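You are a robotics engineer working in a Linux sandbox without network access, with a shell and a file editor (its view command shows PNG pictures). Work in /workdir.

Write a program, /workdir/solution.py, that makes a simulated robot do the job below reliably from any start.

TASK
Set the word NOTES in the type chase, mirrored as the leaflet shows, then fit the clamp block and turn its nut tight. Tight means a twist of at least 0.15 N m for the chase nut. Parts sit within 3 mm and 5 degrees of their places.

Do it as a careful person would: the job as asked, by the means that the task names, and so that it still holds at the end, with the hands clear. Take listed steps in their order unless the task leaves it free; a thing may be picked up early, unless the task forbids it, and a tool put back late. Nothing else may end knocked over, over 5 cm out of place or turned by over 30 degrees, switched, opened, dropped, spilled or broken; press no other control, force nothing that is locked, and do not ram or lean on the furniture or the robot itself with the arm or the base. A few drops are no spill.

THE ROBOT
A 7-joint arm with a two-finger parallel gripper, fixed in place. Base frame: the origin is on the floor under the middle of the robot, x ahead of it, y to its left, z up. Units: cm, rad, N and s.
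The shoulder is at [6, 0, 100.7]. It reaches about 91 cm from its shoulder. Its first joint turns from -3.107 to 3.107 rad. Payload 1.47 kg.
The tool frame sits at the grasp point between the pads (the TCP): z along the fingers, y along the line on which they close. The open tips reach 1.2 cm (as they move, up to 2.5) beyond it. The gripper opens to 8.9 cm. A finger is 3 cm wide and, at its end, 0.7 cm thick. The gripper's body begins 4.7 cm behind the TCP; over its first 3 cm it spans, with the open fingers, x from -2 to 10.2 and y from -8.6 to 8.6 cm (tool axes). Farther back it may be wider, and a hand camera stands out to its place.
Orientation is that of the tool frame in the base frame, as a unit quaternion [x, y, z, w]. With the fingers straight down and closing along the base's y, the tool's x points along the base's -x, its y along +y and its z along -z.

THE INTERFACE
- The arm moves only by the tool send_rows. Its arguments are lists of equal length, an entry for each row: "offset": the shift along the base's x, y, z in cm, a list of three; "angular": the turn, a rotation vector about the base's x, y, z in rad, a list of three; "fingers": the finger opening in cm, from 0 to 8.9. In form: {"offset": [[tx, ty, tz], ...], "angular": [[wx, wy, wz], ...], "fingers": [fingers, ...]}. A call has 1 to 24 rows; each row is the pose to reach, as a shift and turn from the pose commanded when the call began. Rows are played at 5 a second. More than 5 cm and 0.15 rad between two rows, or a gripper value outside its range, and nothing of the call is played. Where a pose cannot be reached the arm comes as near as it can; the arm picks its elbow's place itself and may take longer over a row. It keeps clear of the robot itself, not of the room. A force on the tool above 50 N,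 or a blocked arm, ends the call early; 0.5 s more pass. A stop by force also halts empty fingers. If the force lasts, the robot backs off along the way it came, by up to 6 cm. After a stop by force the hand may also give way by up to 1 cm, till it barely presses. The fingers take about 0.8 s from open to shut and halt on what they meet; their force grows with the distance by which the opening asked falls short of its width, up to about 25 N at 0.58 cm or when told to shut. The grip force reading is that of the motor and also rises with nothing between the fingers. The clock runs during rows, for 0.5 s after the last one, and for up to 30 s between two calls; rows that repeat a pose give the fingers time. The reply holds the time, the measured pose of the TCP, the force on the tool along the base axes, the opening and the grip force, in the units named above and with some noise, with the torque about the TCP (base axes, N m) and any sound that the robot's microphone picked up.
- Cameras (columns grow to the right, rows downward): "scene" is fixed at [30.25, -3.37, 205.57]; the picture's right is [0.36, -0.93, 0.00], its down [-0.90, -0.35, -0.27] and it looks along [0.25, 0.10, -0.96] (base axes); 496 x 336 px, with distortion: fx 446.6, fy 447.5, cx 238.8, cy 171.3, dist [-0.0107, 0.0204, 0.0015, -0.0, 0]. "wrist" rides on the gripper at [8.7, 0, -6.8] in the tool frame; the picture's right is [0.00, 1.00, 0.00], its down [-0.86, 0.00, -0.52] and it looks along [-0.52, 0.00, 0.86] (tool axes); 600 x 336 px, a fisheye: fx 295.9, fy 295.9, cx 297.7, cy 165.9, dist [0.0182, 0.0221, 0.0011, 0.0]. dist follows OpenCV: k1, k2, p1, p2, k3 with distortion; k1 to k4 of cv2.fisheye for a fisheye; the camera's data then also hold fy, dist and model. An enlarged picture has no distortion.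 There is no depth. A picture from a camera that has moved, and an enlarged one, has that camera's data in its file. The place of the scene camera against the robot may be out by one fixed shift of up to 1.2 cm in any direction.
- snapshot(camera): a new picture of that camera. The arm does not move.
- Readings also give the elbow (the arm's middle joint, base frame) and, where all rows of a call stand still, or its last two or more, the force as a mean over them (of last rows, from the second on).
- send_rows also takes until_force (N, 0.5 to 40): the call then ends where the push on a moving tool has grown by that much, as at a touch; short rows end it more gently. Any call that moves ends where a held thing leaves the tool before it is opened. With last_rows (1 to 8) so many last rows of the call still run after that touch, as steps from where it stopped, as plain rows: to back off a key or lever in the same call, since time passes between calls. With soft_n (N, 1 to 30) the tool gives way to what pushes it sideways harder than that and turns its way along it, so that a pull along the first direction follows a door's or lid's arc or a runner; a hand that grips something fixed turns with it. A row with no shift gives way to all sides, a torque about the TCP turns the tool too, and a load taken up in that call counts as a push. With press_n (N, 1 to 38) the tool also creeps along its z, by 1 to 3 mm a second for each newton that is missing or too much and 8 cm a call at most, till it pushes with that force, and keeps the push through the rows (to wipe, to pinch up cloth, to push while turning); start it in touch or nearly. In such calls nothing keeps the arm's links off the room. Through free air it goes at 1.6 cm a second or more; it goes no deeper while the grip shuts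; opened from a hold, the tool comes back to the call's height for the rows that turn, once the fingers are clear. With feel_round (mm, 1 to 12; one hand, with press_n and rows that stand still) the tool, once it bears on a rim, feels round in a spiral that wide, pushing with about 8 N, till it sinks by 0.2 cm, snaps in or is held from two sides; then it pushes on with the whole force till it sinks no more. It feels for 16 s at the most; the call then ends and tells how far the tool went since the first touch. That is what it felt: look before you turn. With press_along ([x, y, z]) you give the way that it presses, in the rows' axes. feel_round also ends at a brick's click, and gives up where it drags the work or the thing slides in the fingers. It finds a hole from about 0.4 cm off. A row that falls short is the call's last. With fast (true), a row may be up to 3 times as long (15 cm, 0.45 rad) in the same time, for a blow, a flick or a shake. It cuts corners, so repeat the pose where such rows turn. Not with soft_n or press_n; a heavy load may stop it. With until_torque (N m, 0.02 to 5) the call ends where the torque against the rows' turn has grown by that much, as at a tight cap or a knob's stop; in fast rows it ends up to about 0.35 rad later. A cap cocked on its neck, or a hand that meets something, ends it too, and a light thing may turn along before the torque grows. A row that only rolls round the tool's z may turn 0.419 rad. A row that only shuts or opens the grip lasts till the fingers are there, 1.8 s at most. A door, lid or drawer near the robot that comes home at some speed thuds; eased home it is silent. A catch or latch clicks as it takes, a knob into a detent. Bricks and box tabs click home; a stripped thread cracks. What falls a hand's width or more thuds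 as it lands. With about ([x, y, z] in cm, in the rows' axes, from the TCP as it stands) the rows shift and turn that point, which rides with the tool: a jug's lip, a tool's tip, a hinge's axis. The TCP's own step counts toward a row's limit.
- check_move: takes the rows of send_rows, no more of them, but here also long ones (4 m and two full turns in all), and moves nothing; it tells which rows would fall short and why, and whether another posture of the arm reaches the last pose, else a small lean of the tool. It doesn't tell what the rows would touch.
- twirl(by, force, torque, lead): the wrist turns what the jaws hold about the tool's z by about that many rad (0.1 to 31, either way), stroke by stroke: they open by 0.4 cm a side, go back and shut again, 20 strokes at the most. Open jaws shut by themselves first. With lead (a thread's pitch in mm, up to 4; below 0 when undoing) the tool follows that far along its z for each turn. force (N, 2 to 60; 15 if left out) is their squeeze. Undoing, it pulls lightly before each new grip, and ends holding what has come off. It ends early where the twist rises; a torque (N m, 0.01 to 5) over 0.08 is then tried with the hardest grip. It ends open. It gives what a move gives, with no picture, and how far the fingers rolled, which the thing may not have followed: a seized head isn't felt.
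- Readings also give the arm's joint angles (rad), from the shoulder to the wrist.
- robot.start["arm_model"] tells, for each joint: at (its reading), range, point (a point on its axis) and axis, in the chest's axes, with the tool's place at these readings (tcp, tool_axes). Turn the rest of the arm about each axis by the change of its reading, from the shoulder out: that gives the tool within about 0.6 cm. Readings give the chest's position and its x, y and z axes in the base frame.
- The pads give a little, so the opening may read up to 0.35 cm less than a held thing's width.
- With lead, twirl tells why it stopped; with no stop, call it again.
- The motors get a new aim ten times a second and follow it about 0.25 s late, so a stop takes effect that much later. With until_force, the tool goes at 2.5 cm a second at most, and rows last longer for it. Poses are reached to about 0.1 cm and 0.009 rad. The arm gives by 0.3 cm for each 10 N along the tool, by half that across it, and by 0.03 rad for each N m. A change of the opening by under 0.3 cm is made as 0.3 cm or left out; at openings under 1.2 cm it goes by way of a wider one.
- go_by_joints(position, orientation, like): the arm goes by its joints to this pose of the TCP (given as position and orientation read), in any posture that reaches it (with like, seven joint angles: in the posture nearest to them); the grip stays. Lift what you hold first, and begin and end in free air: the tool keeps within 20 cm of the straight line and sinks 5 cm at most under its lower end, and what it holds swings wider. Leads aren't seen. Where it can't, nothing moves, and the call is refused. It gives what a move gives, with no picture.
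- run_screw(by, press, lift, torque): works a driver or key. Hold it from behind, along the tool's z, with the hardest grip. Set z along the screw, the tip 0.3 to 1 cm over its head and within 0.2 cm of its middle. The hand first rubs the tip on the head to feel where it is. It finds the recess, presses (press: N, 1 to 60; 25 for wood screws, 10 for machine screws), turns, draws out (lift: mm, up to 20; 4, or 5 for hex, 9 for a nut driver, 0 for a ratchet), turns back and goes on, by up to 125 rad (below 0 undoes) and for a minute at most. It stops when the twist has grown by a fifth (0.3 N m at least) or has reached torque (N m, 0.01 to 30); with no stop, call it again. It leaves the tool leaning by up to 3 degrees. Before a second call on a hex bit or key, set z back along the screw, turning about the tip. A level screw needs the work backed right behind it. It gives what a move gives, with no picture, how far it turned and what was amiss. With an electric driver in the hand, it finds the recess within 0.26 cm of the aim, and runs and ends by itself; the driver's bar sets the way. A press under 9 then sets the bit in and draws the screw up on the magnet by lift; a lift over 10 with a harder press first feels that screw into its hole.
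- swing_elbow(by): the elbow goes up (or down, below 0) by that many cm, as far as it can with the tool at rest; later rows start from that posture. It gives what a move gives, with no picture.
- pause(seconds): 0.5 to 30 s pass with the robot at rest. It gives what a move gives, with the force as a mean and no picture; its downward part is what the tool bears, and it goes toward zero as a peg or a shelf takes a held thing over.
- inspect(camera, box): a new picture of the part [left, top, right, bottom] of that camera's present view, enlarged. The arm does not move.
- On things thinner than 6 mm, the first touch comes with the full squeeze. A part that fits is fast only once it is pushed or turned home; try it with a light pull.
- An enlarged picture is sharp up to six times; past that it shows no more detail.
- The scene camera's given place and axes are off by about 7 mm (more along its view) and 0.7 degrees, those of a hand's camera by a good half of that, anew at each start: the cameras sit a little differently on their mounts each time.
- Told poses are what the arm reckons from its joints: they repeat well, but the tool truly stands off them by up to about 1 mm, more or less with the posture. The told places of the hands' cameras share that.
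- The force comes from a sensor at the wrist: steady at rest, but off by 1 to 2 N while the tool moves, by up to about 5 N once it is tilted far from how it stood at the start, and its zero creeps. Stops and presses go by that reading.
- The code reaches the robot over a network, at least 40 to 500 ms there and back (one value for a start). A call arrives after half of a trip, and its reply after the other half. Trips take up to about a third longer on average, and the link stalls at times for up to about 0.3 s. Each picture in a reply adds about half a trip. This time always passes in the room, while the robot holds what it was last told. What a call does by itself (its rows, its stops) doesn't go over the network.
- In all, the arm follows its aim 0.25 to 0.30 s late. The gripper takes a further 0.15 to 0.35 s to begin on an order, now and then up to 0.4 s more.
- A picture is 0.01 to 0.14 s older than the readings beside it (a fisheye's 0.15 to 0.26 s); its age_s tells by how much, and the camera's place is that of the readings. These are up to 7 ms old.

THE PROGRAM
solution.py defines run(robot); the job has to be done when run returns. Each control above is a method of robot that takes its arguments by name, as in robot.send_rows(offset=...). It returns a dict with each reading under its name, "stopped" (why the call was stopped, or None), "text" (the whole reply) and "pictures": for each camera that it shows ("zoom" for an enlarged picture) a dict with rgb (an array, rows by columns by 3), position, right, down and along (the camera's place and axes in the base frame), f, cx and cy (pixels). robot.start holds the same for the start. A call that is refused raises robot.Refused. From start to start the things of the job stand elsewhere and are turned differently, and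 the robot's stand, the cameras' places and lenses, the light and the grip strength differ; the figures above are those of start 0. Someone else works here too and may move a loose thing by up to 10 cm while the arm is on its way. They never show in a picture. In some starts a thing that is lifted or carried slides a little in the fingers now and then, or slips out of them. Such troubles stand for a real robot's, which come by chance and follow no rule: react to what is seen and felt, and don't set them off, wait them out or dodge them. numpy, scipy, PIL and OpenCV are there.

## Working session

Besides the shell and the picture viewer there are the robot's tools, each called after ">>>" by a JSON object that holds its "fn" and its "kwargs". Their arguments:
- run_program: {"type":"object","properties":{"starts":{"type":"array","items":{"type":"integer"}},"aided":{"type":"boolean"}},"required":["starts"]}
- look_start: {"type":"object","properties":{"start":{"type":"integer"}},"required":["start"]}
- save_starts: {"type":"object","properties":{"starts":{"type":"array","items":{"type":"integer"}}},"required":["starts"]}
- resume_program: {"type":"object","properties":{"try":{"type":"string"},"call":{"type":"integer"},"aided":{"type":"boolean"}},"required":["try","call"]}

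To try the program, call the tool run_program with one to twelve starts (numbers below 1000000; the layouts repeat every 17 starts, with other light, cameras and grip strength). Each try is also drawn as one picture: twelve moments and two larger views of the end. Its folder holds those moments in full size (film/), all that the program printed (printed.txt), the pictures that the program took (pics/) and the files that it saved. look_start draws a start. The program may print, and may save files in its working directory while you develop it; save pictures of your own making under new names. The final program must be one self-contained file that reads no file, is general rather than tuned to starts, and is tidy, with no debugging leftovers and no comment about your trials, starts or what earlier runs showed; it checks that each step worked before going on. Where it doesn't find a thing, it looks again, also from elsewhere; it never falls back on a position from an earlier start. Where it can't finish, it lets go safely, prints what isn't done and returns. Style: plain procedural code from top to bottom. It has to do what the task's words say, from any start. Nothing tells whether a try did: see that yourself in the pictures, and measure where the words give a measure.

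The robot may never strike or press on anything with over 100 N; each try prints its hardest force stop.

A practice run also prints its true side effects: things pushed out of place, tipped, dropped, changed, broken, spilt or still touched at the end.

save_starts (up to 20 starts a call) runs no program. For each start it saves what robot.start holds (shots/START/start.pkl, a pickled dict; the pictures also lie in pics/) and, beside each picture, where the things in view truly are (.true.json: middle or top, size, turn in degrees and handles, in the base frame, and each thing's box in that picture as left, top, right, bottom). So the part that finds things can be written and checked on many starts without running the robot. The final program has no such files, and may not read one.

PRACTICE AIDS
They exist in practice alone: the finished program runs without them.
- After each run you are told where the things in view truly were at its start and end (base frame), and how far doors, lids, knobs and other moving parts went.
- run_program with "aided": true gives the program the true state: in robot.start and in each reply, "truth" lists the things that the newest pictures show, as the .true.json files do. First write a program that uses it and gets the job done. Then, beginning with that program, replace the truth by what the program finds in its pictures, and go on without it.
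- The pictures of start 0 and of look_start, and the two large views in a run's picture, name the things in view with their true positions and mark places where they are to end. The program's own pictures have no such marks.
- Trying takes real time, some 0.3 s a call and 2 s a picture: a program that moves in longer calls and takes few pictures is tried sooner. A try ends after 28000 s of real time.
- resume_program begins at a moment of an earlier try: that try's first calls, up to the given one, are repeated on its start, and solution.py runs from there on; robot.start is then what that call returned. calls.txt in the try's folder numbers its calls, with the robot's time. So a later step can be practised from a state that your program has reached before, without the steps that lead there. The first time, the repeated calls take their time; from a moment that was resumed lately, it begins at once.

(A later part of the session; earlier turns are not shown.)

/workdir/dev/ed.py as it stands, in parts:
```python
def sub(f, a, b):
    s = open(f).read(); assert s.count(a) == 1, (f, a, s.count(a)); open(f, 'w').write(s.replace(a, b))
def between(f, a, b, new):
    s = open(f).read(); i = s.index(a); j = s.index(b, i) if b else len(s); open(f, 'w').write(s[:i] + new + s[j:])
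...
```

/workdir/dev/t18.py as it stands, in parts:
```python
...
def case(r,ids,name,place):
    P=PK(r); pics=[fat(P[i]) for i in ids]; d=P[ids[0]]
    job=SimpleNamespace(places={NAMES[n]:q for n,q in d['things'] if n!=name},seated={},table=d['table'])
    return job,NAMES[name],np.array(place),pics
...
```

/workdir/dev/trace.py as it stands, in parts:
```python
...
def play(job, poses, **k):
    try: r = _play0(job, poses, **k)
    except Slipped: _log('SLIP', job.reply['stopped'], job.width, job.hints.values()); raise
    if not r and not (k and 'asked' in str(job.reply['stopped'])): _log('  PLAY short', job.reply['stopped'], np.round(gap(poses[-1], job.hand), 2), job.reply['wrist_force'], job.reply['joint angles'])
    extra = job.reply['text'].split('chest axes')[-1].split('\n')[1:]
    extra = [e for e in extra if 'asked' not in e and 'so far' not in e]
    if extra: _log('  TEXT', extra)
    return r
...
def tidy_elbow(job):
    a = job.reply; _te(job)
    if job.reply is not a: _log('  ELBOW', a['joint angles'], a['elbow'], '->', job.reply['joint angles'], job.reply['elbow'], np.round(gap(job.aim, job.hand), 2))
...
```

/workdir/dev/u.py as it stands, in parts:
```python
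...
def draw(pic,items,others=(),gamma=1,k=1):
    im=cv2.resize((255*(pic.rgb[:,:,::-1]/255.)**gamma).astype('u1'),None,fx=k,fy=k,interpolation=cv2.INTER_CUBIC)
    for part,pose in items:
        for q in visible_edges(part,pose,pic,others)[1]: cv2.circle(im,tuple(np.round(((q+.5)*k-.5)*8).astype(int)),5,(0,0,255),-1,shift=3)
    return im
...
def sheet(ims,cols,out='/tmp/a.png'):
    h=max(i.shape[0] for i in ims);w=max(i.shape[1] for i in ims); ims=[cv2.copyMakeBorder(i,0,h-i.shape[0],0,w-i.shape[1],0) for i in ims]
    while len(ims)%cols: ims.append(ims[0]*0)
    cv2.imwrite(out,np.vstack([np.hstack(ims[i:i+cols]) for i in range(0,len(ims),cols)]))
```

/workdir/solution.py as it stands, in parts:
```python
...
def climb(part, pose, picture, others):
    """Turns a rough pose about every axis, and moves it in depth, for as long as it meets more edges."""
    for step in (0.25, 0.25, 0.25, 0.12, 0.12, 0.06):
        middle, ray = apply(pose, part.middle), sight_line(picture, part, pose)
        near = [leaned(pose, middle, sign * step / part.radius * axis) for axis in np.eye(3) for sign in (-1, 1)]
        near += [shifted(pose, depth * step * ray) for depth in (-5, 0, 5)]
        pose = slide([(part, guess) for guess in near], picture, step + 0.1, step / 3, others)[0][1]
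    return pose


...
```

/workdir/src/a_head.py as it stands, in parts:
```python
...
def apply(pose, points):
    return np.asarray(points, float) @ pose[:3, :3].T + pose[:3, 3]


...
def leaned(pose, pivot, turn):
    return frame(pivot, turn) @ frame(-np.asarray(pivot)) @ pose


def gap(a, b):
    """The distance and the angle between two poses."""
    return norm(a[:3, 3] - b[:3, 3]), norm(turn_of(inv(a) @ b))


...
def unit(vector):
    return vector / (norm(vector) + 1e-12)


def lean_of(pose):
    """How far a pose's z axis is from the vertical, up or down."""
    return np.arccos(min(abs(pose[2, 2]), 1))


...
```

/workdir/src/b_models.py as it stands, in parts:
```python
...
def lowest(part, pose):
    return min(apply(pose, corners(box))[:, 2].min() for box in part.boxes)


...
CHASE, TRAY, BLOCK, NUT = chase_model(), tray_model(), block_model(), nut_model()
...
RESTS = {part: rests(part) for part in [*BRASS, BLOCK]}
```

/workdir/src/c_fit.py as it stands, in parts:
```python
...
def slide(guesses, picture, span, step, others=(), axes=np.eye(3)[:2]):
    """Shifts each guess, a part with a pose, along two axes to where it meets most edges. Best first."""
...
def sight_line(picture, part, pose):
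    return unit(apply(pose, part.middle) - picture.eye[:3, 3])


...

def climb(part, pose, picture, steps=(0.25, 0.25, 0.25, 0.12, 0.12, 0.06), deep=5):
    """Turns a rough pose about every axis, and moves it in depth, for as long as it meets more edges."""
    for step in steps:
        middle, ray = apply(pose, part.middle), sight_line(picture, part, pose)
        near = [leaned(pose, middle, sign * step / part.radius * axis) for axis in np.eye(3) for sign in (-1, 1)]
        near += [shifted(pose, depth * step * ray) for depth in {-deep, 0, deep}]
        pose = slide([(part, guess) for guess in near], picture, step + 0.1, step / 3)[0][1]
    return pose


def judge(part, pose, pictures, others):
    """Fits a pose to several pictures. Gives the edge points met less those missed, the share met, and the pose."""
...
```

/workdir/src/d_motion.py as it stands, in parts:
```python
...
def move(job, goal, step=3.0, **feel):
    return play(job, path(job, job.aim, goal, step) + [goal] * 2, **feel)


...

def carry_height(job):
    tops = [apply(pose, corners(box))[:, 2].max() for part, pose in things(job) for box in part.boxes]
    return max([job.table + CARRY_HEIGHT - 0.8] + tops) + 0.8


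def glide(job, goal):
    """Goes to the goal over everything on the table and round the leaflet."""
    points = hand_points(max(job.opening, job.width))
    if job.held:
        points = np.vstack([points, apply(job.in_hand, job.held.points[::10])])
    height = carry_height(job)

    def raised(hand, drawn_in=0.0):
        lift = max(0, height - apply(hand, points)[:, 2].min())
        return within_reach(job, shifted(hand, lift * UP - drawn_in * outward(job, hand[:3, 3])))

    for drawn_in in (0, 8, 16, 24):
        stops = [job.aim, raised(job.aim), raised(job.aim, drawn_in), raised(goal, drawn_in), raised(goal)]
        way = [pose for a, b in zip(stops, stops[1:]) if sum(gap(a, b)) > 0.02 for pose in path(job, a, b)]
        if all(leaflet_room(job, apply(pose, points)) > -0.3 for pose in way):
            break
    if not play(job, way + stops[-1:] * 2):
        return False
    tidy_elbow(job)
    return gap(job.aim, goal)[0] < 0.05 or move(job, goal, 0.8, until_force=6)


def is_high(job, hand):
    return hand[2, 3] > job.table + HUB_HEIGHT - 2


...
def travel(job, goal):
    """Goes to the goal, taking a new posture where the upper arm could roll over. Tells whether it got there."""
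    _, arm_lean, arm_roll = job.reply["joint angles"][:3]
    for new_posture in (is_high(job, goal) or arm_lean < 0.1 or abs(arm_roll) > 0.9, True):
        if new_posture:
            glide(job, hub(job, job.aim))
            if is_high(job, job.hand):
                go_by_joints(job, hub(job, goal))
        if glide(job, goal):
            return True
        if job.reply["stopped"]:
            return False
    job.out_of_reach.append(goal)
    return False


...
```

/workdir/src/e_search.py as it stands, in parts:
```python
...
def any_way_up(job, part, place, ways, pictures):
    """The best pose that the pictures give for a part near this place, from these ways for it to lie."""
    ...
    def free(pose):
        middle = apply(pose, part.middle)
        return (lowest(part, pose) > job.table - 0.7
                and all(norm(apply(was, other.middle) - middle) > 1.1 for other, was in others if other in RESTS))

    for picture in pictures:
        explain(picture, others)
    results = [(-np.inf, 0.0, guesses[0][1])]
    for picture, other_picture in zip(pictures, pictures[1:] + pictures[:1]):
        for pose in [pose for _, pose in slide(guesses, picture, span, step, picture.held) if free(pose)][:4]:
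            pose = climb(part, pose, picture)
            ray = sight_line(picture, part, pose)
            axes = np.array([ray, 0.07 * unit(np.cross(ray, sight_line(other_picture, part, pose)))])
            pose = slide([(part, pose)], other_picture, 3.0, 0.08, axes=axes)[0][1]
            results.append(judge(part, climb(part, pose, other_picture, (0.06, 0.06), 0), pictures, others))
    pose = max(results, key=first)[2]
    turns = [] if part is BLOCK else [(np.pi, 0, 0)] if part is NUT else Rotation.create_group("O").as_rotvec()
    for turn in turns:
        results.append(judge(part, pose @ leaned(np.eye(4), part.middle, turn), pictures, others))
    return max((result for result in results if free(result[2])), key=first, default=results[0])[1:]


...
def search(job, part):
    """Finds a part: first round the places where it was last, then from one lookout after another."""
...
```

```bash
cd /workdir && cat dev/ed.py dev/t19.py dev/t18.py dev/drop.py dev/trace.py dev/tr.sh dev/t12.py
```

```text
def sub(f, a, b):
    s = open(f).read(); assert s.count(a) == 1, (f, a, s.count(a)); open(f, 'w').write(s.replace(a, b))
def between(f, a, b, new):
    s = open(f).read(); i = s.index(a); j = s.index(b, i) if b else len(s); open(f, 'w').write(s[:i] + new + s[j:])
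A, B, C, D, S, W = ('/workdir/src/%s.py' % n for n in ('a_head', 'b_models', 'c_fit', 'd_motion', 'e_search', 'f_work'))
T = '/workdir/dev/trace.py'
__name__='x'
exec(open('/workdir/dev/t18.py').read())
import re
from multiprocessing import Pool
cases=[]
for f in sorted(glob.glob('/workdir/runs/0[23][0-9]_*/trace.txt')):
    r=f.split('/')[-2]; seen=set()
    for m in re.finditer(r'ANYWAY \[(.*?)\] (.*?) \[(.*?)\] (\S+) mid \[(.*?)\] up \[(.*?)\]',open(f).read()):
        ids=tuple(map(int,m[1].split(',')))
        if ids in seen or (r=='030_start7' and ids[0]>161): continue
        seen.add(ids); cases.append((r,ids,m[2],np.array(m[3].split(),float),m[4],np.array(m[5].split(),float)))
def one(c):
    job,part,place,pics=case(*c[:4]); t=time.time()
    job.places.setdefault(TRAY,np.eye(4))
    s,q=any_way_up(job,part,place,[x for _,x in RESTS[part]],pics)
    if s<.75:
        aslant=[lying(part,np.radians(turn))@flat((0,0,0),yaw) for turn in ((45,0,0),(90,45,0),(135,0,0)) for yaw in np.arange(1 if part is NUT else 4)*np.pi/2]
        s,q=max((s,q),any_way_up(job,part,place,aslant,pics),key=first)
    ims=[]
    for p in pics[:2]:
        u=project(p,apply(q,part.middle) if s>.55 else place*(1,1,0)+75*UP); k=1.; im=draw(p,[(part,q)]); h=int((part.radius+1.5)*px_per_cm(p,q))
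        ims.append(cv2.resize(cv2.getRectSubPix(im,(2*h,2*h),tuple(map(float,u))),(160,160)))
    return '%s %s %s old %s %s new %.2f %s up %s %.0fs'%(c[0],c[1][0],c[2],c[4],c[5],s,apply(q,part.middle).round(2),q[2,:3].round(2),time.time()-t),ims
import __main__; __main__.one=one; one.__module__='__main__'
cv2.setNumThreads(1)
with Pool(4) as pool: R=pool.map(one,cases,1)
for a,_ in R: print(a)
sheet([i for _,ims in R for i in ims],8)
exec(open('/workdir/dev/u.py').read())
NAMES={p.name:p for p in [*BRASS,BLOCK,CHASE,TRAY]}
def case(r,ids,name,place):
    P=PK(r); pics=[fat(P[i]) for i in ids]; d=P[ids[0]]
    job=SimpleNamespace(places={NAMES[n]:q for n,q in d['things'] if n!=name},seated={},table=d['table'])
    return job,NAMES[name],np.array(place),pics
if __name__=='__main__':
    job,part,place,pics=case('030_start2',(72,73,74),'clamp block',(50.77,-3.76,81))
    _j=judge
    def judge(part,pose,*a):
        r=_j(part,pose,*a); print('  %.0f %.2f'%r[:2],apply(r[2],part.middle),'low %.2f'%lowest(part,r[2]),r[2][2,:3],r[2][:3,0]); return r
    s,q=any_way_up(job,part,place,[x for _,x in RESTS[part]],pics)
    sheet([draw(p,[(part,q)],k=420/p.rgb.shape[1]) for p in pics],3)

# ---- dev: let parts fall on purpose while they are carried to the chase
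_rng = np.random.default_rng(); _done = set(); _armed = [False]
_hos = hover_over_seat
def hover_over_seat(job, lead):
    _armed[0] = job.held not in _done and _rng.random() < 0.55; _done.add(job.held)
    try: return _hos(job, lead)
    finally: _armed[0] = False
_play1 = play
def play(job, poses, **k):
    if _armed[0] and len(poses) > 4 and job.held:
        _armed[0] = False; n = int(_rng.integers(2, len(poses) + 1)); _play1(job, poses[:n])
        part, job.held = job.held, None; w = job.width
        job.opening = w + 0.8; _play1(job, [job.aim] * 3); job.opening = 0; _play1(job, [job.aim] * 4)
        _log('DROP', part.name, 'of', n, len(poses), apply(job.hand @ job.in_hand, part.middle), 'in chase', apply(inv(job.places[CHASE]) @ job.hand @ job.in_hand, part.middle), 'in tray', apply(inv(job.places[TRAY]) @ job.hand @ job.in_hand, part.middle)[:2])
        job.held = part; job.reply['stopped'] = 'the held thing left the tool'; check_hold(job, job.hand)
    return _play1(job, poses, **k)


# ---- dev tracing
import pickle, time as _time
np.set_printoptions(precision=2, suppress=True, linewidth=200)
_T = []; _J = [None]; _P = []; _S = []
def _log(*a): _T.append('%6.1f ' % (_J[0].reply['t'] if _J[0] else 0) + ' '.join(str(x) for x in a))
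def _ps(p): return '%s %s' % (p[:3, 3], np.degrees(turn_of(p)).round(1))
def _wrap(name, after):
    f = globals()[name]
    def g(*a, **k):
        r = f(*a, **k)
        try: after(r, *a, **k)
        except Exception as e: _log('trace error', name, e)
        return r
    globals()[name] = g
def _set(r, *a): _J[0] = r
_wrap('begin', _set)
def _pic(r, *a, **k):
    r.n = len(_P); d = {k: v for k, v in vars(r).items() if k not in ('tone', 'held', 'explained')}; d['held'] = []
    d['heldname'] = [(p.name, q) for p, q in r.held]; d['things'] = [(p.name, q) for p, q in things(_J[0])]; d['table'] = _J[0].table; d['leaflet'] = _J[0].leaflet, getattr(_J[0], 'leaflet_half', 0); d['t'] = _J[0].reply['t']; _P.append(d)
_wrap('take_picture', _pic)
_wrap('best_fit', lambda r, g, pic, *a, **k: _log('  best_fit p%d %s %.2f' % (pic.n, r[1].name, r[0]), _ps(r[2])))
_wrap('any_way_up', lambda r, job, part, place, ways, pics: _log('  ANYWAY', [p.n for p in pics], part.name, place, '%.2f' % r[0], 'mid', apply(r[1], part.middle), 'up', r[1][2, :3], 'z', r[1][:3, 2]))
_play0 = play
def play(job, poses, **k):
    try: r = _play0(job, poses, **k)
    except Slipped: _log('SLIP', job.reply['stopped'], job.width, job.hints.values()); raise
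    if not r and not (k and 'asked' in str(job.reply['stopped'])): _log('  PLAY short', job.reply['stopped'], np.round(gap(poses[-1], job.hand), 2), job.reply['wrist_force'], job.reply['joint angles'])
    extra = job.reply['text'].split('chest axes')[-1].split('\n')[1:]
    extra = [e for e in extra if 'asked' not in e and 'so far' not in e]
    if extra: _log('  TEXT', extra)
    return r
_te = tidy_elbow
def tidy_elbow(job):
    a = job.reply; _te(job)
    if job.reply is not a: _log('  ELBOW', a['joint angles'], a['elbow'], '->', job.reply['joint angles'], job.reply['elbow'], np.round(gap(job.aim, job.hand), 2))
_wrap('calibrate', lambda r, job: _log('cal', r, _ps(job.correction)))
_wrap('measure_chase', lambda r, job: _log('chase', _ps(job.places[CHASE]), 'cal', _ps(job.correction)))
_wrap('find_tray', lambda r, job, p: _log('tray', _ps(job.places[TRAY])))
_wrap('plan_grip', lambda r, job, part: lean_of(r[0]) > .01 and _log('  GRIP', part.name, 'lean %.2f' % lean_of(r[0]), 'roll %.2f' % r[0][2, 1], r[1]))
_wrap('pick_up', lambda r, job, part: _log('pick', part.name, r, job.width))
_wrap('insert', lambda r, job: _log('insert', r, job.held and (inv(job.places[CHASE] @ SEATS[job.held]) @ job.hand @ job.in_hand)[:3, 3]))
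_wrap('put_down', lambda r, job: _log('PUT DOWN', job.hand[:3, 3], 'lean %.2f' % lean_of(job.hand), job.reply['joint angles']))
_wrap('set_part', lambda r, job, part: _log('seated', part.name, _ps(inv(SEATS[part]) @ job.seated[part])))
_wrap('can_seat', lambda r, job: r or _log('CANNOT SEAT %.2f' % lean_of(seat_pose(job, 0, 0, 0)), room(job, seat_pose(job, .1, 0, .2), job.width)))
_rise = rise
def rise(job, h):
    if job.held and 0.07 < h < 2 and CHASE in job.places and norm(from_seat(job)) < 4: _log('  RETRY', from_seat(job))
    return _rise(job, h)
_ffw = feel_for_word
def feel_for_word(job):
    a = job.in_hand; _ffw(job); _log('  felt', (inv(a) @ job.in_hand)[:3, 3], job.reply['wrist_force'])
_wrap('roll_on', lambda r, job, nut, roll, **k: k or _S.append('%.2f/%.2f' % (job.reply['moment'][2], job.width)))
def _tg(r, job, nut): _log('twist %.3f turns %.2f' % (r, nut.turned / 6.283), *_S); del _S[:]
_wrap('tighten', _tg)
_wrap('misplaced', lambda r, job: _log('MISPLACED' if r else 'all there', [p.name for p in r]))
_wrap('go_by_joints', lambda r, job, g: _log('  joints', job.reply['joint angles']) if gap(g, job.hand)[0] < .5 else _log('  JOINTS FAILED', job.reply['joint angles'], _ps(job.hand), _ps(g), _R[-1:]))
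_wrap('travel', lambda r, job, g: r or _log('TRAVEL FAILED', _ps(g), job.reply['stopped']))
_sas = seen_at_seat
def seen_at_seat(job, part, seat, pic):
    del _last[:]; r = _sas(job, part, seat, pic); _log('  seat' if r is not None else '  NOT AT SEAT', 'p%d' % pic.n, part.name, np.round(_last, 2), r is not None and _ps(inv(job.places[CHASE] @ SEATS[part]) @ r)); return r
_fit = fit; _last = []
def fit(part, pose, picture, slack, *a, **k):
    r = _fit(part, pose, picture, slack, *a, **k); _last.append(r[0]); return r
_cip = chase_in_picture
def chase_in_picture(job, picture):
    c = job.places[CHASE]; del _last[:]; r = _cip(job, picture); _log('  chase p%d' % picture.n, np.round(_last, 2), _ps(inv(c) @ job.places[CHASE])); return r
_lih = look_in_hand
def look_in_hand(job, *a):
    h = job.in_hand; del _last[:]; r = _lih(job, *a); d = inv(h) @ job.in_hand
    _log('  %s p%d' % ('SLID' if gap(h, job.in_hand)[0] > .2 or not r else 'hand', len(_P) - 1), np.round(_last, 2), _ps(d), job.width); return r
_run = run; _R = []
class _Rb:
    def __init__(s, r): s.r = r
    def __getattr__(s, n):
        f = getattr(s.r, n)
        if n in ('start', 'Refused'): return f
        def g(**k):
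            try: return f(**k)
            except s.r.Refused as e: _R.append(str(e)[:160]); raise
        return g
def run(robot):
    robot = _Rb(robot)
    t0 = _time.time()
    try: _run(robot)
    finally:
        open('trace.txt', 'w').write('\n'.join(_T) + '\nreal %.0f s\n' % (_time.time() - t0)); pickle.dump(_P, open('pics.pkl', 'wb'))
#!/bin/bash
# compact trace; third argument "all" keeps routine lines
for d in /workdir/runs/$1; do echo "== $(basename $d)"
if [ "$3" = all ]; then grep -v "best_fit\|  hand p\|  chase p\|  joints\|ELBOW\|  seat p" $d/trace.txt | cut -c1-${2:-200}
else grep -v "best_fit\|  hand p\|  chase p\|  joints\|ELBOW\|  seat p\| cal \|tray \|pick .* True\|insert True\|seated \|all there\|^real\|JOINTS FAILED" $d/trace.txt | tr -s ' ' | cut -c1-${2:-200}; fi
done
exec(open('/workdir/dev/u.py').read())
import json
def layout(s):
    T={}
    for c in ('scene','wrist'):
        d=json.load(open(f'/workdir/shots/{s}/pics/000_{c}.true.json'))
        for t in (d if isinstance(d,list) else d['things']): T[t['name']]=t
    pl={}
    for L in TYPES:
        n=f'letter {L.lower()} type'
        if n in T: pl[TYPES[L]]=tpose(T[n],74.5)
    for n,p in (('clamp block',BLOCK),('chase nut',NUT),('type chase',CHASE),('type tray',TRAY)):
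        if n in T: pl[p]=tpose(T[n],74)
    x,y,a=LEAF[s]; a=np.radians(a+90)
    return SimpleNamespace(places=pl,seated={},table=74,leaflet=flat((x-9.36*np.cos(a),y-9.36*np.sin(a),74),a),leaflet_half=21.3,shoulder=np.array([6,0,100.7]),out_of_reach=[])
if __name__=='__main__':
  for s in range(17):
    job=layout(s); out=[]
    if CHASE not in job.places: print(s,'no chase'); continue
    for p in SEATS:
        if p not in job.places: out.append(p.name[-3:]+'?'); continue
        q=job.places[p]; r=norm(q[:2,3]-(6,0))
        try:
            h,o=plan_grip(job,p); out.append('%s r%.0f'%(p.name[-1] if 'type' in p.name else p.name[-5:],r)+(' L%.2f rm%.1f'%(lean_of(h),room(job,h,o)) if lean_of(h)>.02 else ''))
        except Stuck: out.append(p.name+' STUCK r%.0f'%r)
        job.seated[p]=SEATS[p]; del job.places[p]
    print(s,'chase r%.0f'%norm(job.places[CHASE][:2,3]-(6,0)),'; '.join(out))
```

```bash
cd /workdir && ls runs | tail -30; cat dev/u.py dev/lint.py
```

```text
016_start29
017_start17
017_start25
017_start28
017_start29
017_start4
017_start8
018_start25
019_start29
020_start25
020_start28
020_start29
021_start25
022_start25
022_start28
022_start34
023_start28
024_start28
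025_start28
026_start28
027_start28
028_start34
029_start1
029_start25
029_start28
029_start3
030_start2
030_start5
030_start6
030_start7
import pickle,time,glob,sys
exec(''.join(open(f).read() for f in sorted(glob.glob('/workdir/src/*.py'))))
np.set_printoptions(precision=3,suppress=True,linewidth=200)
def draw(pic,items,others=(),gamma=1,k=1):
    im=cv2.resize((255*(pic.rgb[:,:,::-1]/255.)**gamma).astype('u1'),None,fx=k,fy=k,interpolation=cv2.INTER_CUBIC)
    for part,pose in items:
        for q in visible_edges(part,pose,pic,others)[1]: cv2.circle(im,tuple(np.round(((q+.5)*k-.5)*8).astype(int)),5,(0,0,255),-1,shift=3)
    return im
def fat(d):
    d=dict(held=[],**{k:v for k,v in d.items() if k!="held"})
    p=SimpleNamespace(**d); p.tone=16*np.sqrt(p.rgb.astype(np.float32)); p.explained=np.full(p.tone.shape[:2],np.inf); return p
def load(s):
    D=pickle.load(open(glob.glob(f'/workdir/runs/01[34]_start{s}/e9.pkl')[0],'rb'))
    D['wide']=[fat(d) for d in D['wide']]; D['chase']=[fat(d) for d in D['chase']]; D['zoom']=[(n,fat(d)) for n,d in D['zoom']]
    return D
def tpose(t,z): return flat((*t['centre'][:2],z),np.radians(t['yaw']))
LEAF={0:(93.2,.1,-91),1:(91.9,-4.7,-89),2:(76.8,-.7,-89),3:(95.6,5.7,-91),4:(87.5,-22.7,-92),5:(83.2,-.9,-76),6:(86,-3.3,-89),7:(86,-3.7,-91),8:(96.5,-3.7,-93),9:(91.2,-6.9,-94),10:(85.2,-4,-88),11:(64.8,61.5,-48),12:(81.4,8.9,-74),13:(82.5,-2.8,-92),14:(80.2,1.6,-88),15:(87.8,-5.9,-91),16:(84.7,-.4,-91)}
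def PK(r,_c={}):
    if r not in _c: _c[r]=pickle.load(open(glob.glob(f'/workdir/runs/{r}*/pics.pkl')[0],'rb'))
    return _c[r]
def drawm(pic,part,pose,others=(),gamma=.6,w=520):
    k=w/pic.rgb.shape[1]
    im=cv2.resize((255*(pic.rgb[:,:,::-1]/255.)**gamma).astype('u1'),None,fx=k,fy=k,interpolation=cv2.INTER_CUBIC)
    e=edge_errors(part,pose,pic,.035,others)
    for q,r in zip(visible_edges(part,pose,pic,others)[1],e): cv2.circle(im,tuple(np.round(((q+.5)*k-.5)*8).astype(int)),8,(0,255,0) if abs(r[0])<r[2] else (0,0,255),-1,shift=3)
    return im
def sheet(ims,cols,out='/tmp/a.png'):
    h=max(i.shape[0] for i in ims);w=max(i.shape[1] for i in ims); ims=[cv2.copyMakeBorder(i,0,h-i.shape[0],0,w-i.shape[1],0) for i in ims]
    while len(ims)%cols: ims.append(ims[0]*0)
    cv2.imwrite(out,np.vstack([np.hstack(ims[i:i+cols]) for i in range(0,len(ims),cols)]))
import ast,builtins,re,sys
src=open('/workdir/solution.py').read(); t=ast.parse(src)
names={n.id for n in ast.walk(t) if isinstance(n,ast.Name) and isinstance(n.ctx,ast.Store)}|{n.name for n in ast.walk(t) if isinstance(n,(ast.FunctionDef,ast.ClassDef))}|{n.arg for n in ast.walk(t) if isinstance(n,ast.arg)}|{(n.asname or n.name) for n in ast.walk(t) if isinstance(n,ast.alias)}|{n.name for n in ast.walk(t) if isinstance(n,ast.ExceptHandler)}
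used=[n.id for n in ast.walk(t) if isinstance(n,ast.Name) and isinstance(n.ctx,ast.Load)]
print('undefined',{u for u in used if u not in names and not hasattr(builtins,u)})
print('unused',{n for n in names if n and n not in used and n!='_'})
for f in ast.walk(t):
    if isinstance(f,ast.FunctionDef):
        st={n.id for n in ast.walk(f) if isinstance(n,ast.Name) and isinstance(n.ctx,ast.Store)}|{a.arg for a in f.args.args}; ld={n.id for n in ast.walk(f) if isinstance(n,ast.Name) and isinstance(n.ctx,ast.Load)}
        if st-ld-{'_'}: print(f.name,'unused locals',st-ld-{'_'})
print('long',[i+1 for i,l in enumerate(src.split('\n')) if len(l)>120], len(src.split('\n')),'lines')
```

```bash
cd /workdir && cat > /tmp/e.py <<'EOF'
exec(open('/workdir/dev/ed.py').read())
sub(C, "def climb(part, pose, picture, steps=(0.25, 0.25, 0.25, 0.12, 0.12, 0.06), deep=5):", "def climb(part, pose, picture, others, steps=(0.25, 0.25, 0.25, 0.12, 0.12, 0.06), deep=5):")
sub(C, "pose = slide([(part, guess) for guess in near], picture, step + 0.1, step / 3)[0][1]", "pose = slide([(part, guess) for guess in near], picture, step + 0.1, step / 3, others)[0][1]")
between(S, "    for picture, other_picture in zip(pictures, pictures[1:] + pictures[:1]):", "    pose = max(results, key=first)[2]", '''    for picture, other_picture in zip(pictures, pictures[1:] + pictures[:1]):
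        starts = [pose for _, pose in slide(guesses, picture, span, step, picture.held) if free(pose)][:4]
        for pose, hiding in product(starts, ([], others)):
            pose = climb(part, pose, picture, hiding)
            ray = sight_line(picture, part, pose)
            axes = np.array([ray, 0.07 * unit(np.cross(ray, sight_line(other_picture, part, pose)))])
            pose = slide([(part, pose)], other_picture, 3.0, 0.08, hiding, axes)[0][1]
            results.append(judge(part, climb(part, pose, other_picture, hiding, (0.06, 0.06), 0), pictures, others))
''')
EOF
python3 /tmp/e.py && time timeout 570 python3 dev/t19.py
```

```text
020_start28 62 clamp block old 0.62 [54.23 29.06 74.7 ] new 0.84 [54.27 29.1  74.73] up [0.01 1.   0.  ] 96s
022_start28 45 type T old 0.89 [49.02 44.16 77.34] new 0.90 [49.   44.16 77.32] up [-0.01  0.01  1.  ] 59s
030_start2 36 type E old 0.94 [44.89 21.28 75.01] new 0.94 [44.89 21.28 75.01] up [-1.   -0.01  0.01] 47s
030_start2 72 clamp block old 0.77 [52.09 -2.77 73.03] new 0.86 [51.17 -4.   76.33] up [-0.02 -0.96  0.29] 92s
030_start5 59 type N old 0.93 [56.14 -5.54 74.66] new 0.94 [56.14 -5.54 74.63] up [ 1.    0.   -0.02] 63s
030_start5 70 type N old 0.96 [ 50.41 -22.81  74.73] new 0.96 [ 50.41 -22.81  74.73] up [ 1.   -0.01  0.01] 48s
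030_start5 88 clamp block old 0.93 [ 65.83 -33.86  74.81] new 0.93 [ 65.82 -33.85  74.82] up [ 0. -1.  0.] 58s
030_start6 30 type S old 0.95 [60.97  5.33 78.27] new 0.59 [61.08  5.36 78.19] up [-0.96  0.24  0.18] 142s
030_start6 49 type E old 0.87 [59.65 22.61 75.45] new 0.87 [59.65 22.61 75.42] up [-0.   -1.    0.02] 49s
030_start6 62 type E old 0.86 [58.46 27.72 75.52] new 0.86 [58.45 27.72 75.54] up [0.   1.   0.03] 48s
030_start6 79 type T old 0.96 [61.2   1.7  78.23] new 0.96 [61.17  1.71 78.07] up [ 0.01 -0.27  0.96] 60s
030_start7 31 type S old 0.92 [55.75  9.44 75.42] new 0.92 [55.75  9.44 75.41] up [-0. -0.  1.] 46s
030_start7 48 type E old 0.64 [59.06  6.54 74.9 ] new 0.71 [59.01  6.59 75.22] up [ 0.81  0.35 -0.48] 101s
030_start7 79 type T old 0.38 [57.95 -0.75 75.59] new 0.27 [57.83 -1.01 75.39] up [0.97 0.21 0.15] 103s
030_start7 82 type T old 0.95 [60.09  0.04 79.56] new 0.95 [60.09  0.04 79.59] up [-0.  0.  1.] 65s
030_start7 99 type O old 0.97 [60.81 -9.46 76.03] new 0.97 [60.81 -9.47 76.07] up [-0. -0. -1.] 67s
030_start7 109 type O old 0.94 [ 48.98 -23.72  74.74] new 0.94 [ 48.99 -23.72  74.76] up [-1.    0.01  0.04] 49s
030_start7 142 nut old 0.83 [72.11 -2.55 74.88] new 0.96 [72.1  -2.55 74.9 ] up [-1.   -0.05  0.  ] 35s
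030_start7 153 nut old 0.87 [ 60.83 -12.01  76.15] new 0.86 [ 60.83 -12.02  76.13] up [-0.01  0.   -1.  ] 25s
030_start7 160 nut old 0.87 [ 60.83 -12.    76.21] new 0.86 [ 60.84 -12.    76.13] up [ 0.01 -0.   -1.  ] 26s
real	5m33.813s
user	10m43.232s
sys	0m14.942s
```

```bash
cd /workdir && grep ANYWAY runs/030_start6/trace.txt | head -2; cat > /tmp/t.py <<'EOF'
__name__='x'
exec(open('/workdir/dev/t18.py').read())
import re
m=re.search(r'ANYWAY \[(.*?)\] (.*?) \[(.*?)\]',open('/workdir/runs/030_start6/trace.txt').read())
job,part,place,pics=case('030_start6',tuple(map(int,m[1].split(','))),m[2],np.array(m[3].split(),float))
_j=judge
def judge(part,pose,*a):
    r=_j(part,pose,*a); print('  %.0f %.2f'%r[:2],apply(r[2],part.middle),'low %.2f'%lowest(part,r[2]),r[2][2,:3],r[2][:3,0]); return r
s,q=any_way_up(job,part,place,[x for _,x in RESTS[part]],pics)
sheet([draw(p,[(part,q)],k=500/p.rgb.shape[1]) for p in pics],3)
EOF
python3 /tmp/t.py
```

```text
 139.1   ANYWAY [30, 31, 32] type S [61.82  5.68 74.47] 0.95 mid [60.97  5.33 78.27] up [-0.93 -0.29  0.22] z [-0.82  0.53  0.22]
 297.2   ANYWAY [49, 50, 51] type E [60.07 22.93 74.47] 0.87 mid [59.65 22.61 75.45] up [-0.   -1.    0.02] z [ 0.97 -0.24  0.02]
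  -126 0.36 [61.948  4.522 76.912] low 75.90 [ 0.035  0.998 -0.05 ] [-0.632  0.774  0.035]
  17 0.52 [60.734  4.992 77.364] low 75.93 [ 0.312  0.862 -0.4  ] [-0.774  0.552  0.312]
  -87 0.43 [61.254  5.071 77.861] low 77.15 [ 0.995  0.099 -0.006] [-0.059  0.08   0.995]
  -54 0.45 [61.262  5.136 77.861] low 77.07 [ 0.991  0.061 -0.119] [0.004 0.133 0.991]
  -150 0.36 [61.561  4.911 77.412] low 76.41 [ 0.047 -0.998 -0.032] [ 0.657 -0.752  0.047]
  13 0.52 [60.732  4.996 77.363] low 75.93 [-0.315 -0.861 -0.4  ] [ 0.772 -0.552 -0.315]
  -114 0.41 [61.219  5.206 77.969] low 77.24 [-0.993  0.114 -0.018] [-0.086  0.076 -0.993]
  -55 0.46 [61.105  5.262 78.139] low 77.28 [-0.98  -0.048 -0.195] [-0.053 -0.193 -0.98 ]
  -280 0.30 [61.521  7.639 80.953] low 79.64 [-0.189 -0.937  0.295] [ 0.975  0.12  -0.189]
  -280 0.30 [61.521  7.639 80.953] low 79.64 [-0.189 -0.937  0.295] [ 0.975  0.12  -0.189]
  -301 0.25 [61.085  7.858 78.526] low 77.32 [0.098 0.971 0.217] [-0.992 -0.084  0.098]
  -301 0.25 [61.085  7.858 78.526] low 77.32 [0.098 0.971 0.217] [-0.992 -0.084  0.098]
  -302 0.25 [60.97   7.827 78.57 ] low 77.39 [-0.065 -0.977  0.205] [ 0.989  0.132 -0.065]
  -302 0.25 [60.97   7.827 78.57 ] low 77.39 [-0.065 -0.977  0.205] [ 0.989  0.132 -0.065]
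  -390 0.22 [60.551  8.542 77.869] low 76.58 [-0.511  0.842  0.174] [-0.813  0.279 -0.511]
  -387 0.23 [60.782  8.629 77.856] low 76.56 [-0.501  0.846  0.183] [-0.819  0.28  -0.501]
  35 0.53 [61.052  5.252 78.569] low 77.61 [ 0.945  0.319 -0.078] [0.227 0.237 0.945]
  -175 0.26 [61.439  6.656 76.459] low 75.56 [ 0.975  0.078 -0.209] [ 0.217 -0.051  0.975]
  76 0.57 [61.075  5.435 78.203] low 77.20 [-0.956 -0.234 -0.178] [-0.274 -0.107 -0.956]
  -171 0.27 [61.442  6.662 76.457] low 75.56 [-0.975 -0.076 -0.21 ] [-0.217  0.053 -0.975]
  51 0.55 [61.198  5.647 77.773] low 76.59 [ 0.242 -0.962 -0.126] [-0.51  -0.825  0.242]
  66 0.57 [61.292  5.556 77.836] low 76.63 [ 0.29  -0.948 -0.129] [-0.492 -0.821  0.29 ]
  47 0.55 [61.202  5.642 77.778] low 76.59 [-0.247  0.961 -0.122] [ 0.509  0.824 -0.247]
  30 0.53 [61.24   5.676 77.786] low 76.66 [-0.174  0.98  -0.097] [ 0.519  0.837 -0.174]
  98 0.59 [61.078  5.358 78.191] low 77.19 [-0.955  0.235  0.179] [-0.275 -0.108 -0.955]
  93 0.58 [61.052  5.382 78.2  ] low 77.20 [ 0.957 -0.226  0.183] [0.275 0.097 0.957]
  89 0.58 [61.077  5.458 78.203] low 77.19 [ 0.949  0.264 -0.171] [0.283 0.137 0.949]
  84 0.58 [61.075  5.459 78.203] low 77.19 [-0.948 -0.266 -0.173] [-0.285 -0.138 -0.948]
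  -270 0.31 [60.938  5.408 78.193] low 76.83 [ 0.241 -0.176  0.954] [-0.489 -0.838  0.241]
  -140 0.38 [61.03   5.375 78.196] low 76.93 [-0.173  0.954  0.243] [ 0.817 -0.55  -0.173]
  -138 0.38 [61.029  5.378 78.19 ] low 76.92 [ 0.161 -0.955  0.25 ] [-0.822  0.546  0.161]
  -25 0.47 [60.973  5.392 78.196] low 76.83 [-0.242 -0.182 -0.953] [ 0.496  0.834 -0.242]
  -57 0.45 [61.243  5.253 78.189] low 76.93 [ 0.162  0.958 -0.238] [-0.823  0.545  0.162]
  -19 0.48 [60.973  5.39  78.196] low 76.83 [ 0.242  0.18  -0.953] [-0.496 -0.834  0.242]
  -214 0.35 [60.792  5.228 78.188] low 76.83 [-0.245  0.169  0.955] [ 0.493  0.835 -0.245]
  -62 0.44 [61.25   5.255 78.189] low 76.93 [-0.16  -0.958 -0.237] [ 0.823 -0.546 -0.16 ]
  29 0.53 [60.936  5.393 78.15 ] low 77.18 [-0.964 -0.175  0.201] [-0.255 -0.079 -0.964]
  -43 0.45 [61.052  5.489 78.212] low 76.82 [ 0.169 -0.267 -0.949] [-0.828  0.535  0.169]
  77 0.57 [60.872  5.227 78.208] low 76.98 [-0.225  0.958 -0.178] [ 0.502  0.835 -0.225]
  85 0.57 [60.881  5.245 78.199] low 76.96 [ 0.258 -0.95  -0.175] [-0.495 -0.83   0.258]
  -251 0.33 [61.157  5.379 78.215] low 76.81 [-0.187 -0.262  0.947] [ 0.82  -0.54  -0.187]
  20 0.52 [61.117  5.278 78.144] low 77.13 [-0.954  0.174 -0.244] [-0.276 -0.118 -0.954]
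  45 0.54 [61.101  5.293 78.151] low 77.14 [ 0.953 -0.178 -0.243] [0.279 0.115 0.953]
  50 0.54 [60.986  5.488 78.152] low 77.17 [0.961 0.18  0.211] [0.264 0.085 0.961]
  -40 0.46 [61.05   5.489 78.212] low 76.82 [-0.168  0.267 -0.949] [ 0.828 -0.535 -0.168]
  -273 0.32 [61.107  5.435 78.213] low 76.81 [0.177 0.269 0.947] [-0.825  0.537  0.177]
  69 0.56 [61.08   5.456 78.192] low 76.96 [-0.223 -0.957  0.185] [ 0.501  0.836 -0.223]
  70 0.56 [61.08   5.457 78.19 ] low 76.96 [0.221 0.958 0.183] [-0.5   -0.837  0.221]
```

View /tmp/a.png

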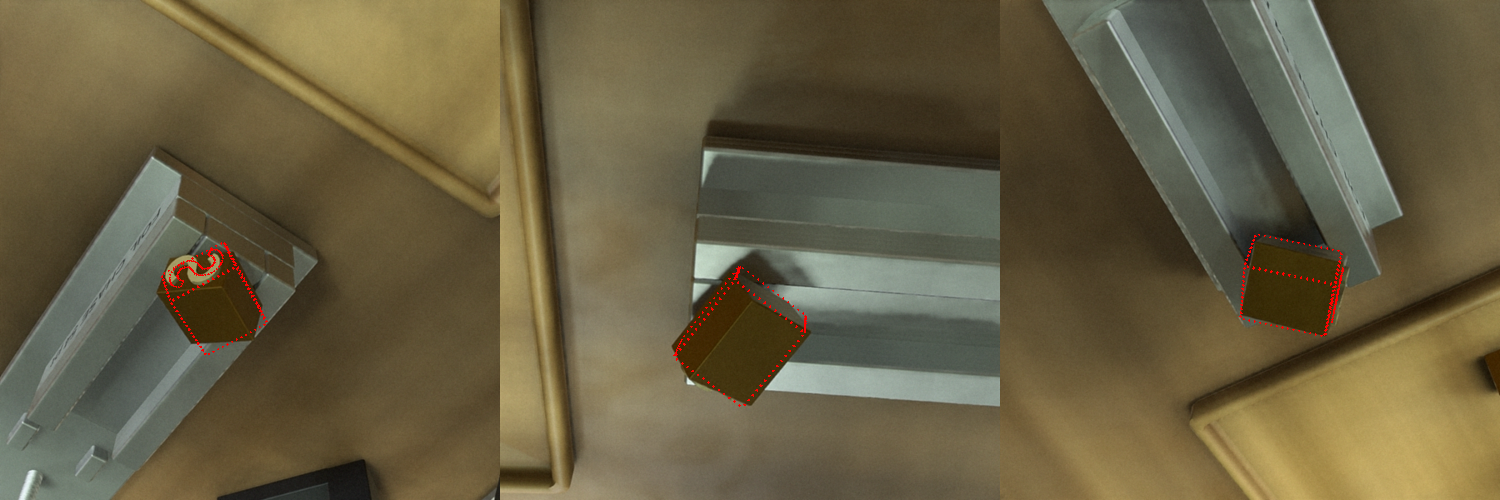

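```bash
cd /workdir && cat > /tmp/e.py <<'EOF'
exec(open('/workdir/dev/ed.py').read())
sub(C, "def climb(part, pose, picture, others, steps=(0.25, 0.25, 0.25, 0.12, 0.12, 0.06), deep=5):", "def climb(part, pose, picture, steps=(0.25, 0.25, 0.25, 0.12, 0.12, 0.06), deep=5):")
sub(C, "pose = slide([(part, guess) for guess in near], picture, step + 0.1, step / 3, others)[0][1]", "pose = slide([(part, guess) for guess in near], picture, step + 0.1, step / 3)[0][1]")
between(S, "    for picture, other_picture in zip(pictures, pictures[1:] + pictures[:1]):", "    return max((result for result in results if free", '''    for picture, other_picture in zip(pictures, pictures[1:] + pictures[:1]):
        for pose in [pose for _, pose in slide(guesses, picture, span, step, picture.held) if free(pose)][:4]:
            pose = climb(part, pose, picture)
            ray = sight_line(picture, part, pose)
            axes = np.array([ray, 0.07 * unit(np.cross(ray, sight_line(other_picture, part, pose)))])
            pose = slide([(part, pose)], other_picture, 3.0, 0.08, axes=axes)[0][1]
            results.append(judge(part, climb(part, pose, other_picture, (0.06, 0.06), 0), pictures, others))
    flips = [] if part is BLOCK else [(np.pi, 0, 0)] if part is NUT else Rotation.create_group("O").as_rotvec()
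    twists = [angle / part.radius * axis for angle in (-0.6, -0.3, 0.3, 0.6) for axis in np.eye(3)]
    for turns in (twists, flips, twists, flips):
        _, share, pose = max(results, key=first)
        for turn in turns if share < 0.8 or turns is flips else ():
            results.append(judge(part, pose @ leaned(np.eye(4), part.middle, turn), pictures, others))
''')
EOF
python3 /tmp/e.py && python3 /tmp/t.py | sort -n | tail -5
```

```text
  455 0.87 [60.995  5.343 78.278] low 77.19 [-0.929  0.299 -0.218] [-0.002  0.37  -0.929]
  631 0.95 [60.964  5.34  78.337] low 77.24 [0.927 0.296 0.232] [ 0.019 -0.375  0.927]
  632 0.95 [60.965  5.34  78.335] low 77.24 [-0.927 -0.296  0.231] [-0.019  0.375 -0.927]
  633 0.95 [60.967  5.337 78.308] low 77.21 [0.927 0.296 0.228] [ 0.016 -0.373  0.927]
  636 0.95 [60.968  5.338 78.306] low 77.21 [-0.928 -0.296  0.227] [-0.015  0.373 -0.928]
```

```bash
cd /workdir && (timeout 900 python3 dev/t19.py > /tmp/t19.txt 2>&1 &) ; grep -n "PLAY short\|PUT DOWN\|GRIP\|TRAVEL\|joints\|ELBOW\|JOINTS" runs/030_start7/trace.txt | tr -s ' ' | cut -c1-230 | sed -n 1,200p | awk 'NR>20' | head -70
```

```text
86: 371.7 joints [-0.506, 0.215, 0.047, 1.915, -0.014, 1.018, 1.602]
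90: 393.1 ELBOW [-0.627, 0.506, 0.646, 1.881, -0.391, 0.878, -1.36] [22.31, -7.9, 124.29] -> [-0.49, 0.464, 0.487, 1.887, -0.284, 0.853, -1.429] [22.4, -6.0, 124.81] [0.06 0.01]
97: 411.2 JOINTS FAILED [-0.553, 0.241, 0.548, 1.922, -0.145, 1.018, -1.525] [57.89 -2.34 91.99] [126.6 128. 0.2] [ 32.01 -20.7 105.14] [150.7 -52.6 51.6] ['it found no way there; nothing moved']
98: 418.3 ELBOW [-1.431, -1.264, 0.539, 2.779, 0.911, 1.033, -0.684] [5.01, 26.7, 113.81] -> [-1.386, -1.239, 0.518, 2.782, 0.873, 0.998, -0.658] [3.8, 26.22, 114.59] [0.05 0. ]
100: 424.1 ELBOW [-1.388, -1.239, 0.52, 2.782, 0.874, 1.0, -0.658] [3.81, 26.3, 114.51] -> [-1.332, -1.211, 0.494, 2.787, 0.826, 0.958, -0.62] [2.3, 25.68, 115.32] [0.02 0. ]
101: 428.6 joints [-0.072, -1.063, 0.0, 2.847, 0.0, 0.696, 0.0]
108: 445.3 joints [0.335, 0.211, 0.077, 1.92, -0.021, 1.012, -1.073]
113: 471.1 joints [0.401, -0.115, -0.546, 2.62, -0.747, -0.049, 0.6]
118: 484.7 joints [-0.01, 0.208, -0.014, 1.925, 0.003, 1.005, -2.072]
131: 605.3 joints [0.531, -1.063, 0.002, 2.843, -0.003, 0.7, 0.009]
135: 618.8 joints [0.29, 0.215, -0.019, 1.915, 0.003, 1.014, 1.906]
140: 653.7 joints [0.456, -0.094, -0.668, 2.595, -0.668, -0.042, 0.536]
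144: 666.1 joints [-0.14, 0.209, -0.014, 1.922, 0.002, 1.011, -2.075]
145: 678.3 ELBOW [0.415, 0.489, -0.714, 1.833, 0.387, 0.958, 1.813] [23.2, 3.8, 124.7] -> [0.29, 0.445, -0.562, 1.838, 0.291, 0.937, 1.876] [22.69, 2.12, 125.18] [0.05 0.01]
147: 678.3 GRIP type O lean 0.50 roll 0.00 2.97
149: 708.1 GRIP type O lean 0.50 roll 0.00 2.97
153: 735.2 PUT DOWN [ 47.99 -25.42 79.35] lean 1.07 [-1.089, 0.705, 0.185, 1.819, 0.848, 1.326, -2.515]
154: 735.2 GRIP type O lean 1.12 roll 0.00 2.97
156: 746.1 GRIP type O lean 1.12 roll -0.00 2.97
157: 751.1 PLAY short stopped in row 9: the arm was blocked (forearm on something outside); the commanded pose is now the measured one [1.93 0.05] [-0.4, 0.9, -0.2] [-0.103, 1.393, 0.141, 0.883, 2.079, -1.62, -0.684]
163: 760.0 joints [-0.794, -0.288, 0.485, 2.752, 1.007, -0.002, -0.784]
169: 770.5 joints [-0.536, 0.211, 0.066, 1.922, -0.019, 1.007, -2.059]
174: 781.6 GRIP type O lean 1.12 roll 0.00 2.97
176: 802.0 ELBOW [0.396, 0.757, -0.539, 1.834, -0.674, 1.255, 2.382] [28.6, 6.51, 118.9] -> [0.302, 0.724, -0.428, 1.827, -0.745, 1.297, 2.426] [28.61, 4.7, 119.5] [0.05 0. ]
179: 804.0 GRIP type O lean 1.12 roll -0.00 2.97
192: 831.3 PUT DOWN [ 49.99 -21.76 79.75] lean 0.45 [-0.518, 0.419, 0.237, 2.039, -0.681, 0.935, -0.892]
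225: 887.3 joints [0.244, -0.691, 0.545, 2.578, 0.668, 0.585, -0.482]
227: 889.8 ELBOW [0.244, -0.688, 0.543, 2.576, 0.668, 0.586, -0.485] [-9.29, -1.01, 126.2] -> [0.649, -0.604, 0.176, 2.611, 0.213, 0.478, -0.154] [-4.41, -6.81, 127.8] [0.03 0. ]
231: 898.3 joints [-0.37, -0.309, 0.534, 2.351, 0.363, 0.414, -0.264]
237: 910.1 joints [0.204, 0.208, 0.012, 1.925, -0.002, 1.005, -1.288]
314:1028.9 joints [-0.075, -0.009, -0.002, 2.546, -0.024, -0.058, 0.023]
323:1053.7 GRIP nut lean 0.50 roll 0.00 3.5800000000000005
341:1104.2 PUT DOWN [ 52.49 -28.49 79.64] lean 0.01 [-0.436, 0.475, -0.12, 1.93, 0.08, 0.735, 1.491]
342:1104.2 GRIP nut lean 0.50 roll 0.00 3.5800000000000005
346:1114.2 GRIP nut lean 0.50 roll 0.00 3.5800000000000005
355:1129.0 ELBOW [-1.494, 0.932, 0.747, 1.628, 0.438, 1.21, -2.136] [11.49, -25.51, 115.1] -> [-1.213, 0.803, 0.37, 1.602, 0.728, 1.339, -2.304] [16.29, -22.31, 117.61] [0.05 0.01]
360:1138.3 PUT DOWN [ 51.88 -29.59 79.24] lean 1.07 [-1.204, 0.874, 0.363, 1.585, 0.717, 1.302, -2.339]
570:1620.2 ELBOW [-0.721, 0.578, 0.576, 1.831, -0.408, 0.855, -1.518] [22.69, -10.79, 122.77] -> [-0.595, 0.539, 0.431, 1.838, -0.298, 0.829, -1.587] [23.1, -8.9, 123.4] [0.07 0. ]
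663:1831.4 ELBOW [-0.723, 0.574, 0.576, 1.833, -0.407, 0.859, -1.52] [22.6, -10.8, 122.89] -> [-0.606, 0.538, 0.44, 1.838, -0.304, 0.836, -1.585] [23.01, -9.0, 123.4] [0.08 0.01]
756:2041.5 ELBOW [-0.712, 0.578, 0.569, 1.826, -0.4, 0.859, -1.527] [22.81, -10.81, 122.79] -> [-0.597, 0.543, 0.433, 1.833, -0.297, 0.836, -1.593] [23.08, -8.99, 123.3] [0.12 0.01]
```

```bash
cd /workdir && cat > /tmp/e.py <<'EOF'
exec(open('/workdir/dev/ed.py').read())
sub(D, '''def carry_height(job):''', '''def wrist_flipped(job):
    """Whether the forearm has rolled over, so that it hangs lower than the hand's pose would have it."""
    return abs(job.reply["joint angles"][4]) > 1.6


def carry_height(job):''')
sub(D, '''    if not play(job, way + stops[-1:] * 2):
        return False
    tidy_elbow(job)
    return gap(job.aim, goal)[0] < 0.05 or move(job, goal, 0.8, until_force=6)
''', '''    if not play(job, way + stops[-1:] * 2):
        return False
    tidy_elbow(job)
    if wrist_flipped(job) and not is_high(job, goal):
        return False
    return gap(job.aim, goal)[0] < 0.05 or move(job, goal, 0.8, until_force=6)
''')
sub(D, '''    """Goes to the goal, taking a new posture where the upper arm could roll over. Tells whether it got there."""
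    _, arm_lean, arm_roll = job.reply["joint angles"][:3]
    for new_posture in (is_high(job, goal) or arm_lean < 0.1 or abs(arm_roll) > 0.9, True):
''', '''    """Goes to the goal, taking a new posture where the arm could roll over. Tells whether it got there."""
    _, arm_lean, arm_roll = job.reply["joint angles"][:3]
    wide_swing = max(lean_of(job.aim), lean_of(goal)) > 0.7 and gap(job.aim, goal)[1] > 0.5
    for new_posture in (is_high(job, goal) or wide_swing or arm_lean < 0.1 or abs(arm_roll) > 0.9, True):
''')
EOF
python3 /tmp/e.py; python3 dev/t12.py; grep -h "joints \[" runs/0[23]*/trace.txt | sed 's/.*joints \[//; s/\].*//' | awk -F, '{a=$5<0?-$5:$5; if(a>m)m=a} END{print m}'; cat /tmp/t19.txt
```

```text
0 no chase
1 no chase
2 chase r45 S r48; E r42; T r48; O r41; N r42; block r45; nut r55
3 chase r65 S r62; E r66; T r69; O r59; N r56; block r59; nut r73 L0.25 rm0.3
4 no chase
5 chase r55 S r56; E r48; T r55; O r49; N r50; block r63; nut r45
6 chase r55 S r59; E r57; T r62; O r53; N r52; block r64; nut r40
7 chase r55 S r50; E r49; T r54; O r45; N r43; block r62; nut r66
8 chase r65 S r71; E r70; T r75 L0.25 rm0.5; O r66; N r64; block r73; nut r50
9 no chase
10 no chase
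11 chase r62 S r63; E r63; T r67; O r58; N r56; block r57; nut r83 L0.95 rm0.3
12 chase r55 S r51; E r54; T r57; O r47; N r44; block r46; nut r59
13 chase r55 S r59; E r61; T r64; O r55; N r52; block r41; nut r62
14 chase r50 S r59; E r66; T r67; O r57; N r53; block r35; nut r59
15 chase r55 S r60; E r62; T r65; O r56; N r53; block r65; nut r58
16 no chase
 1.101
```

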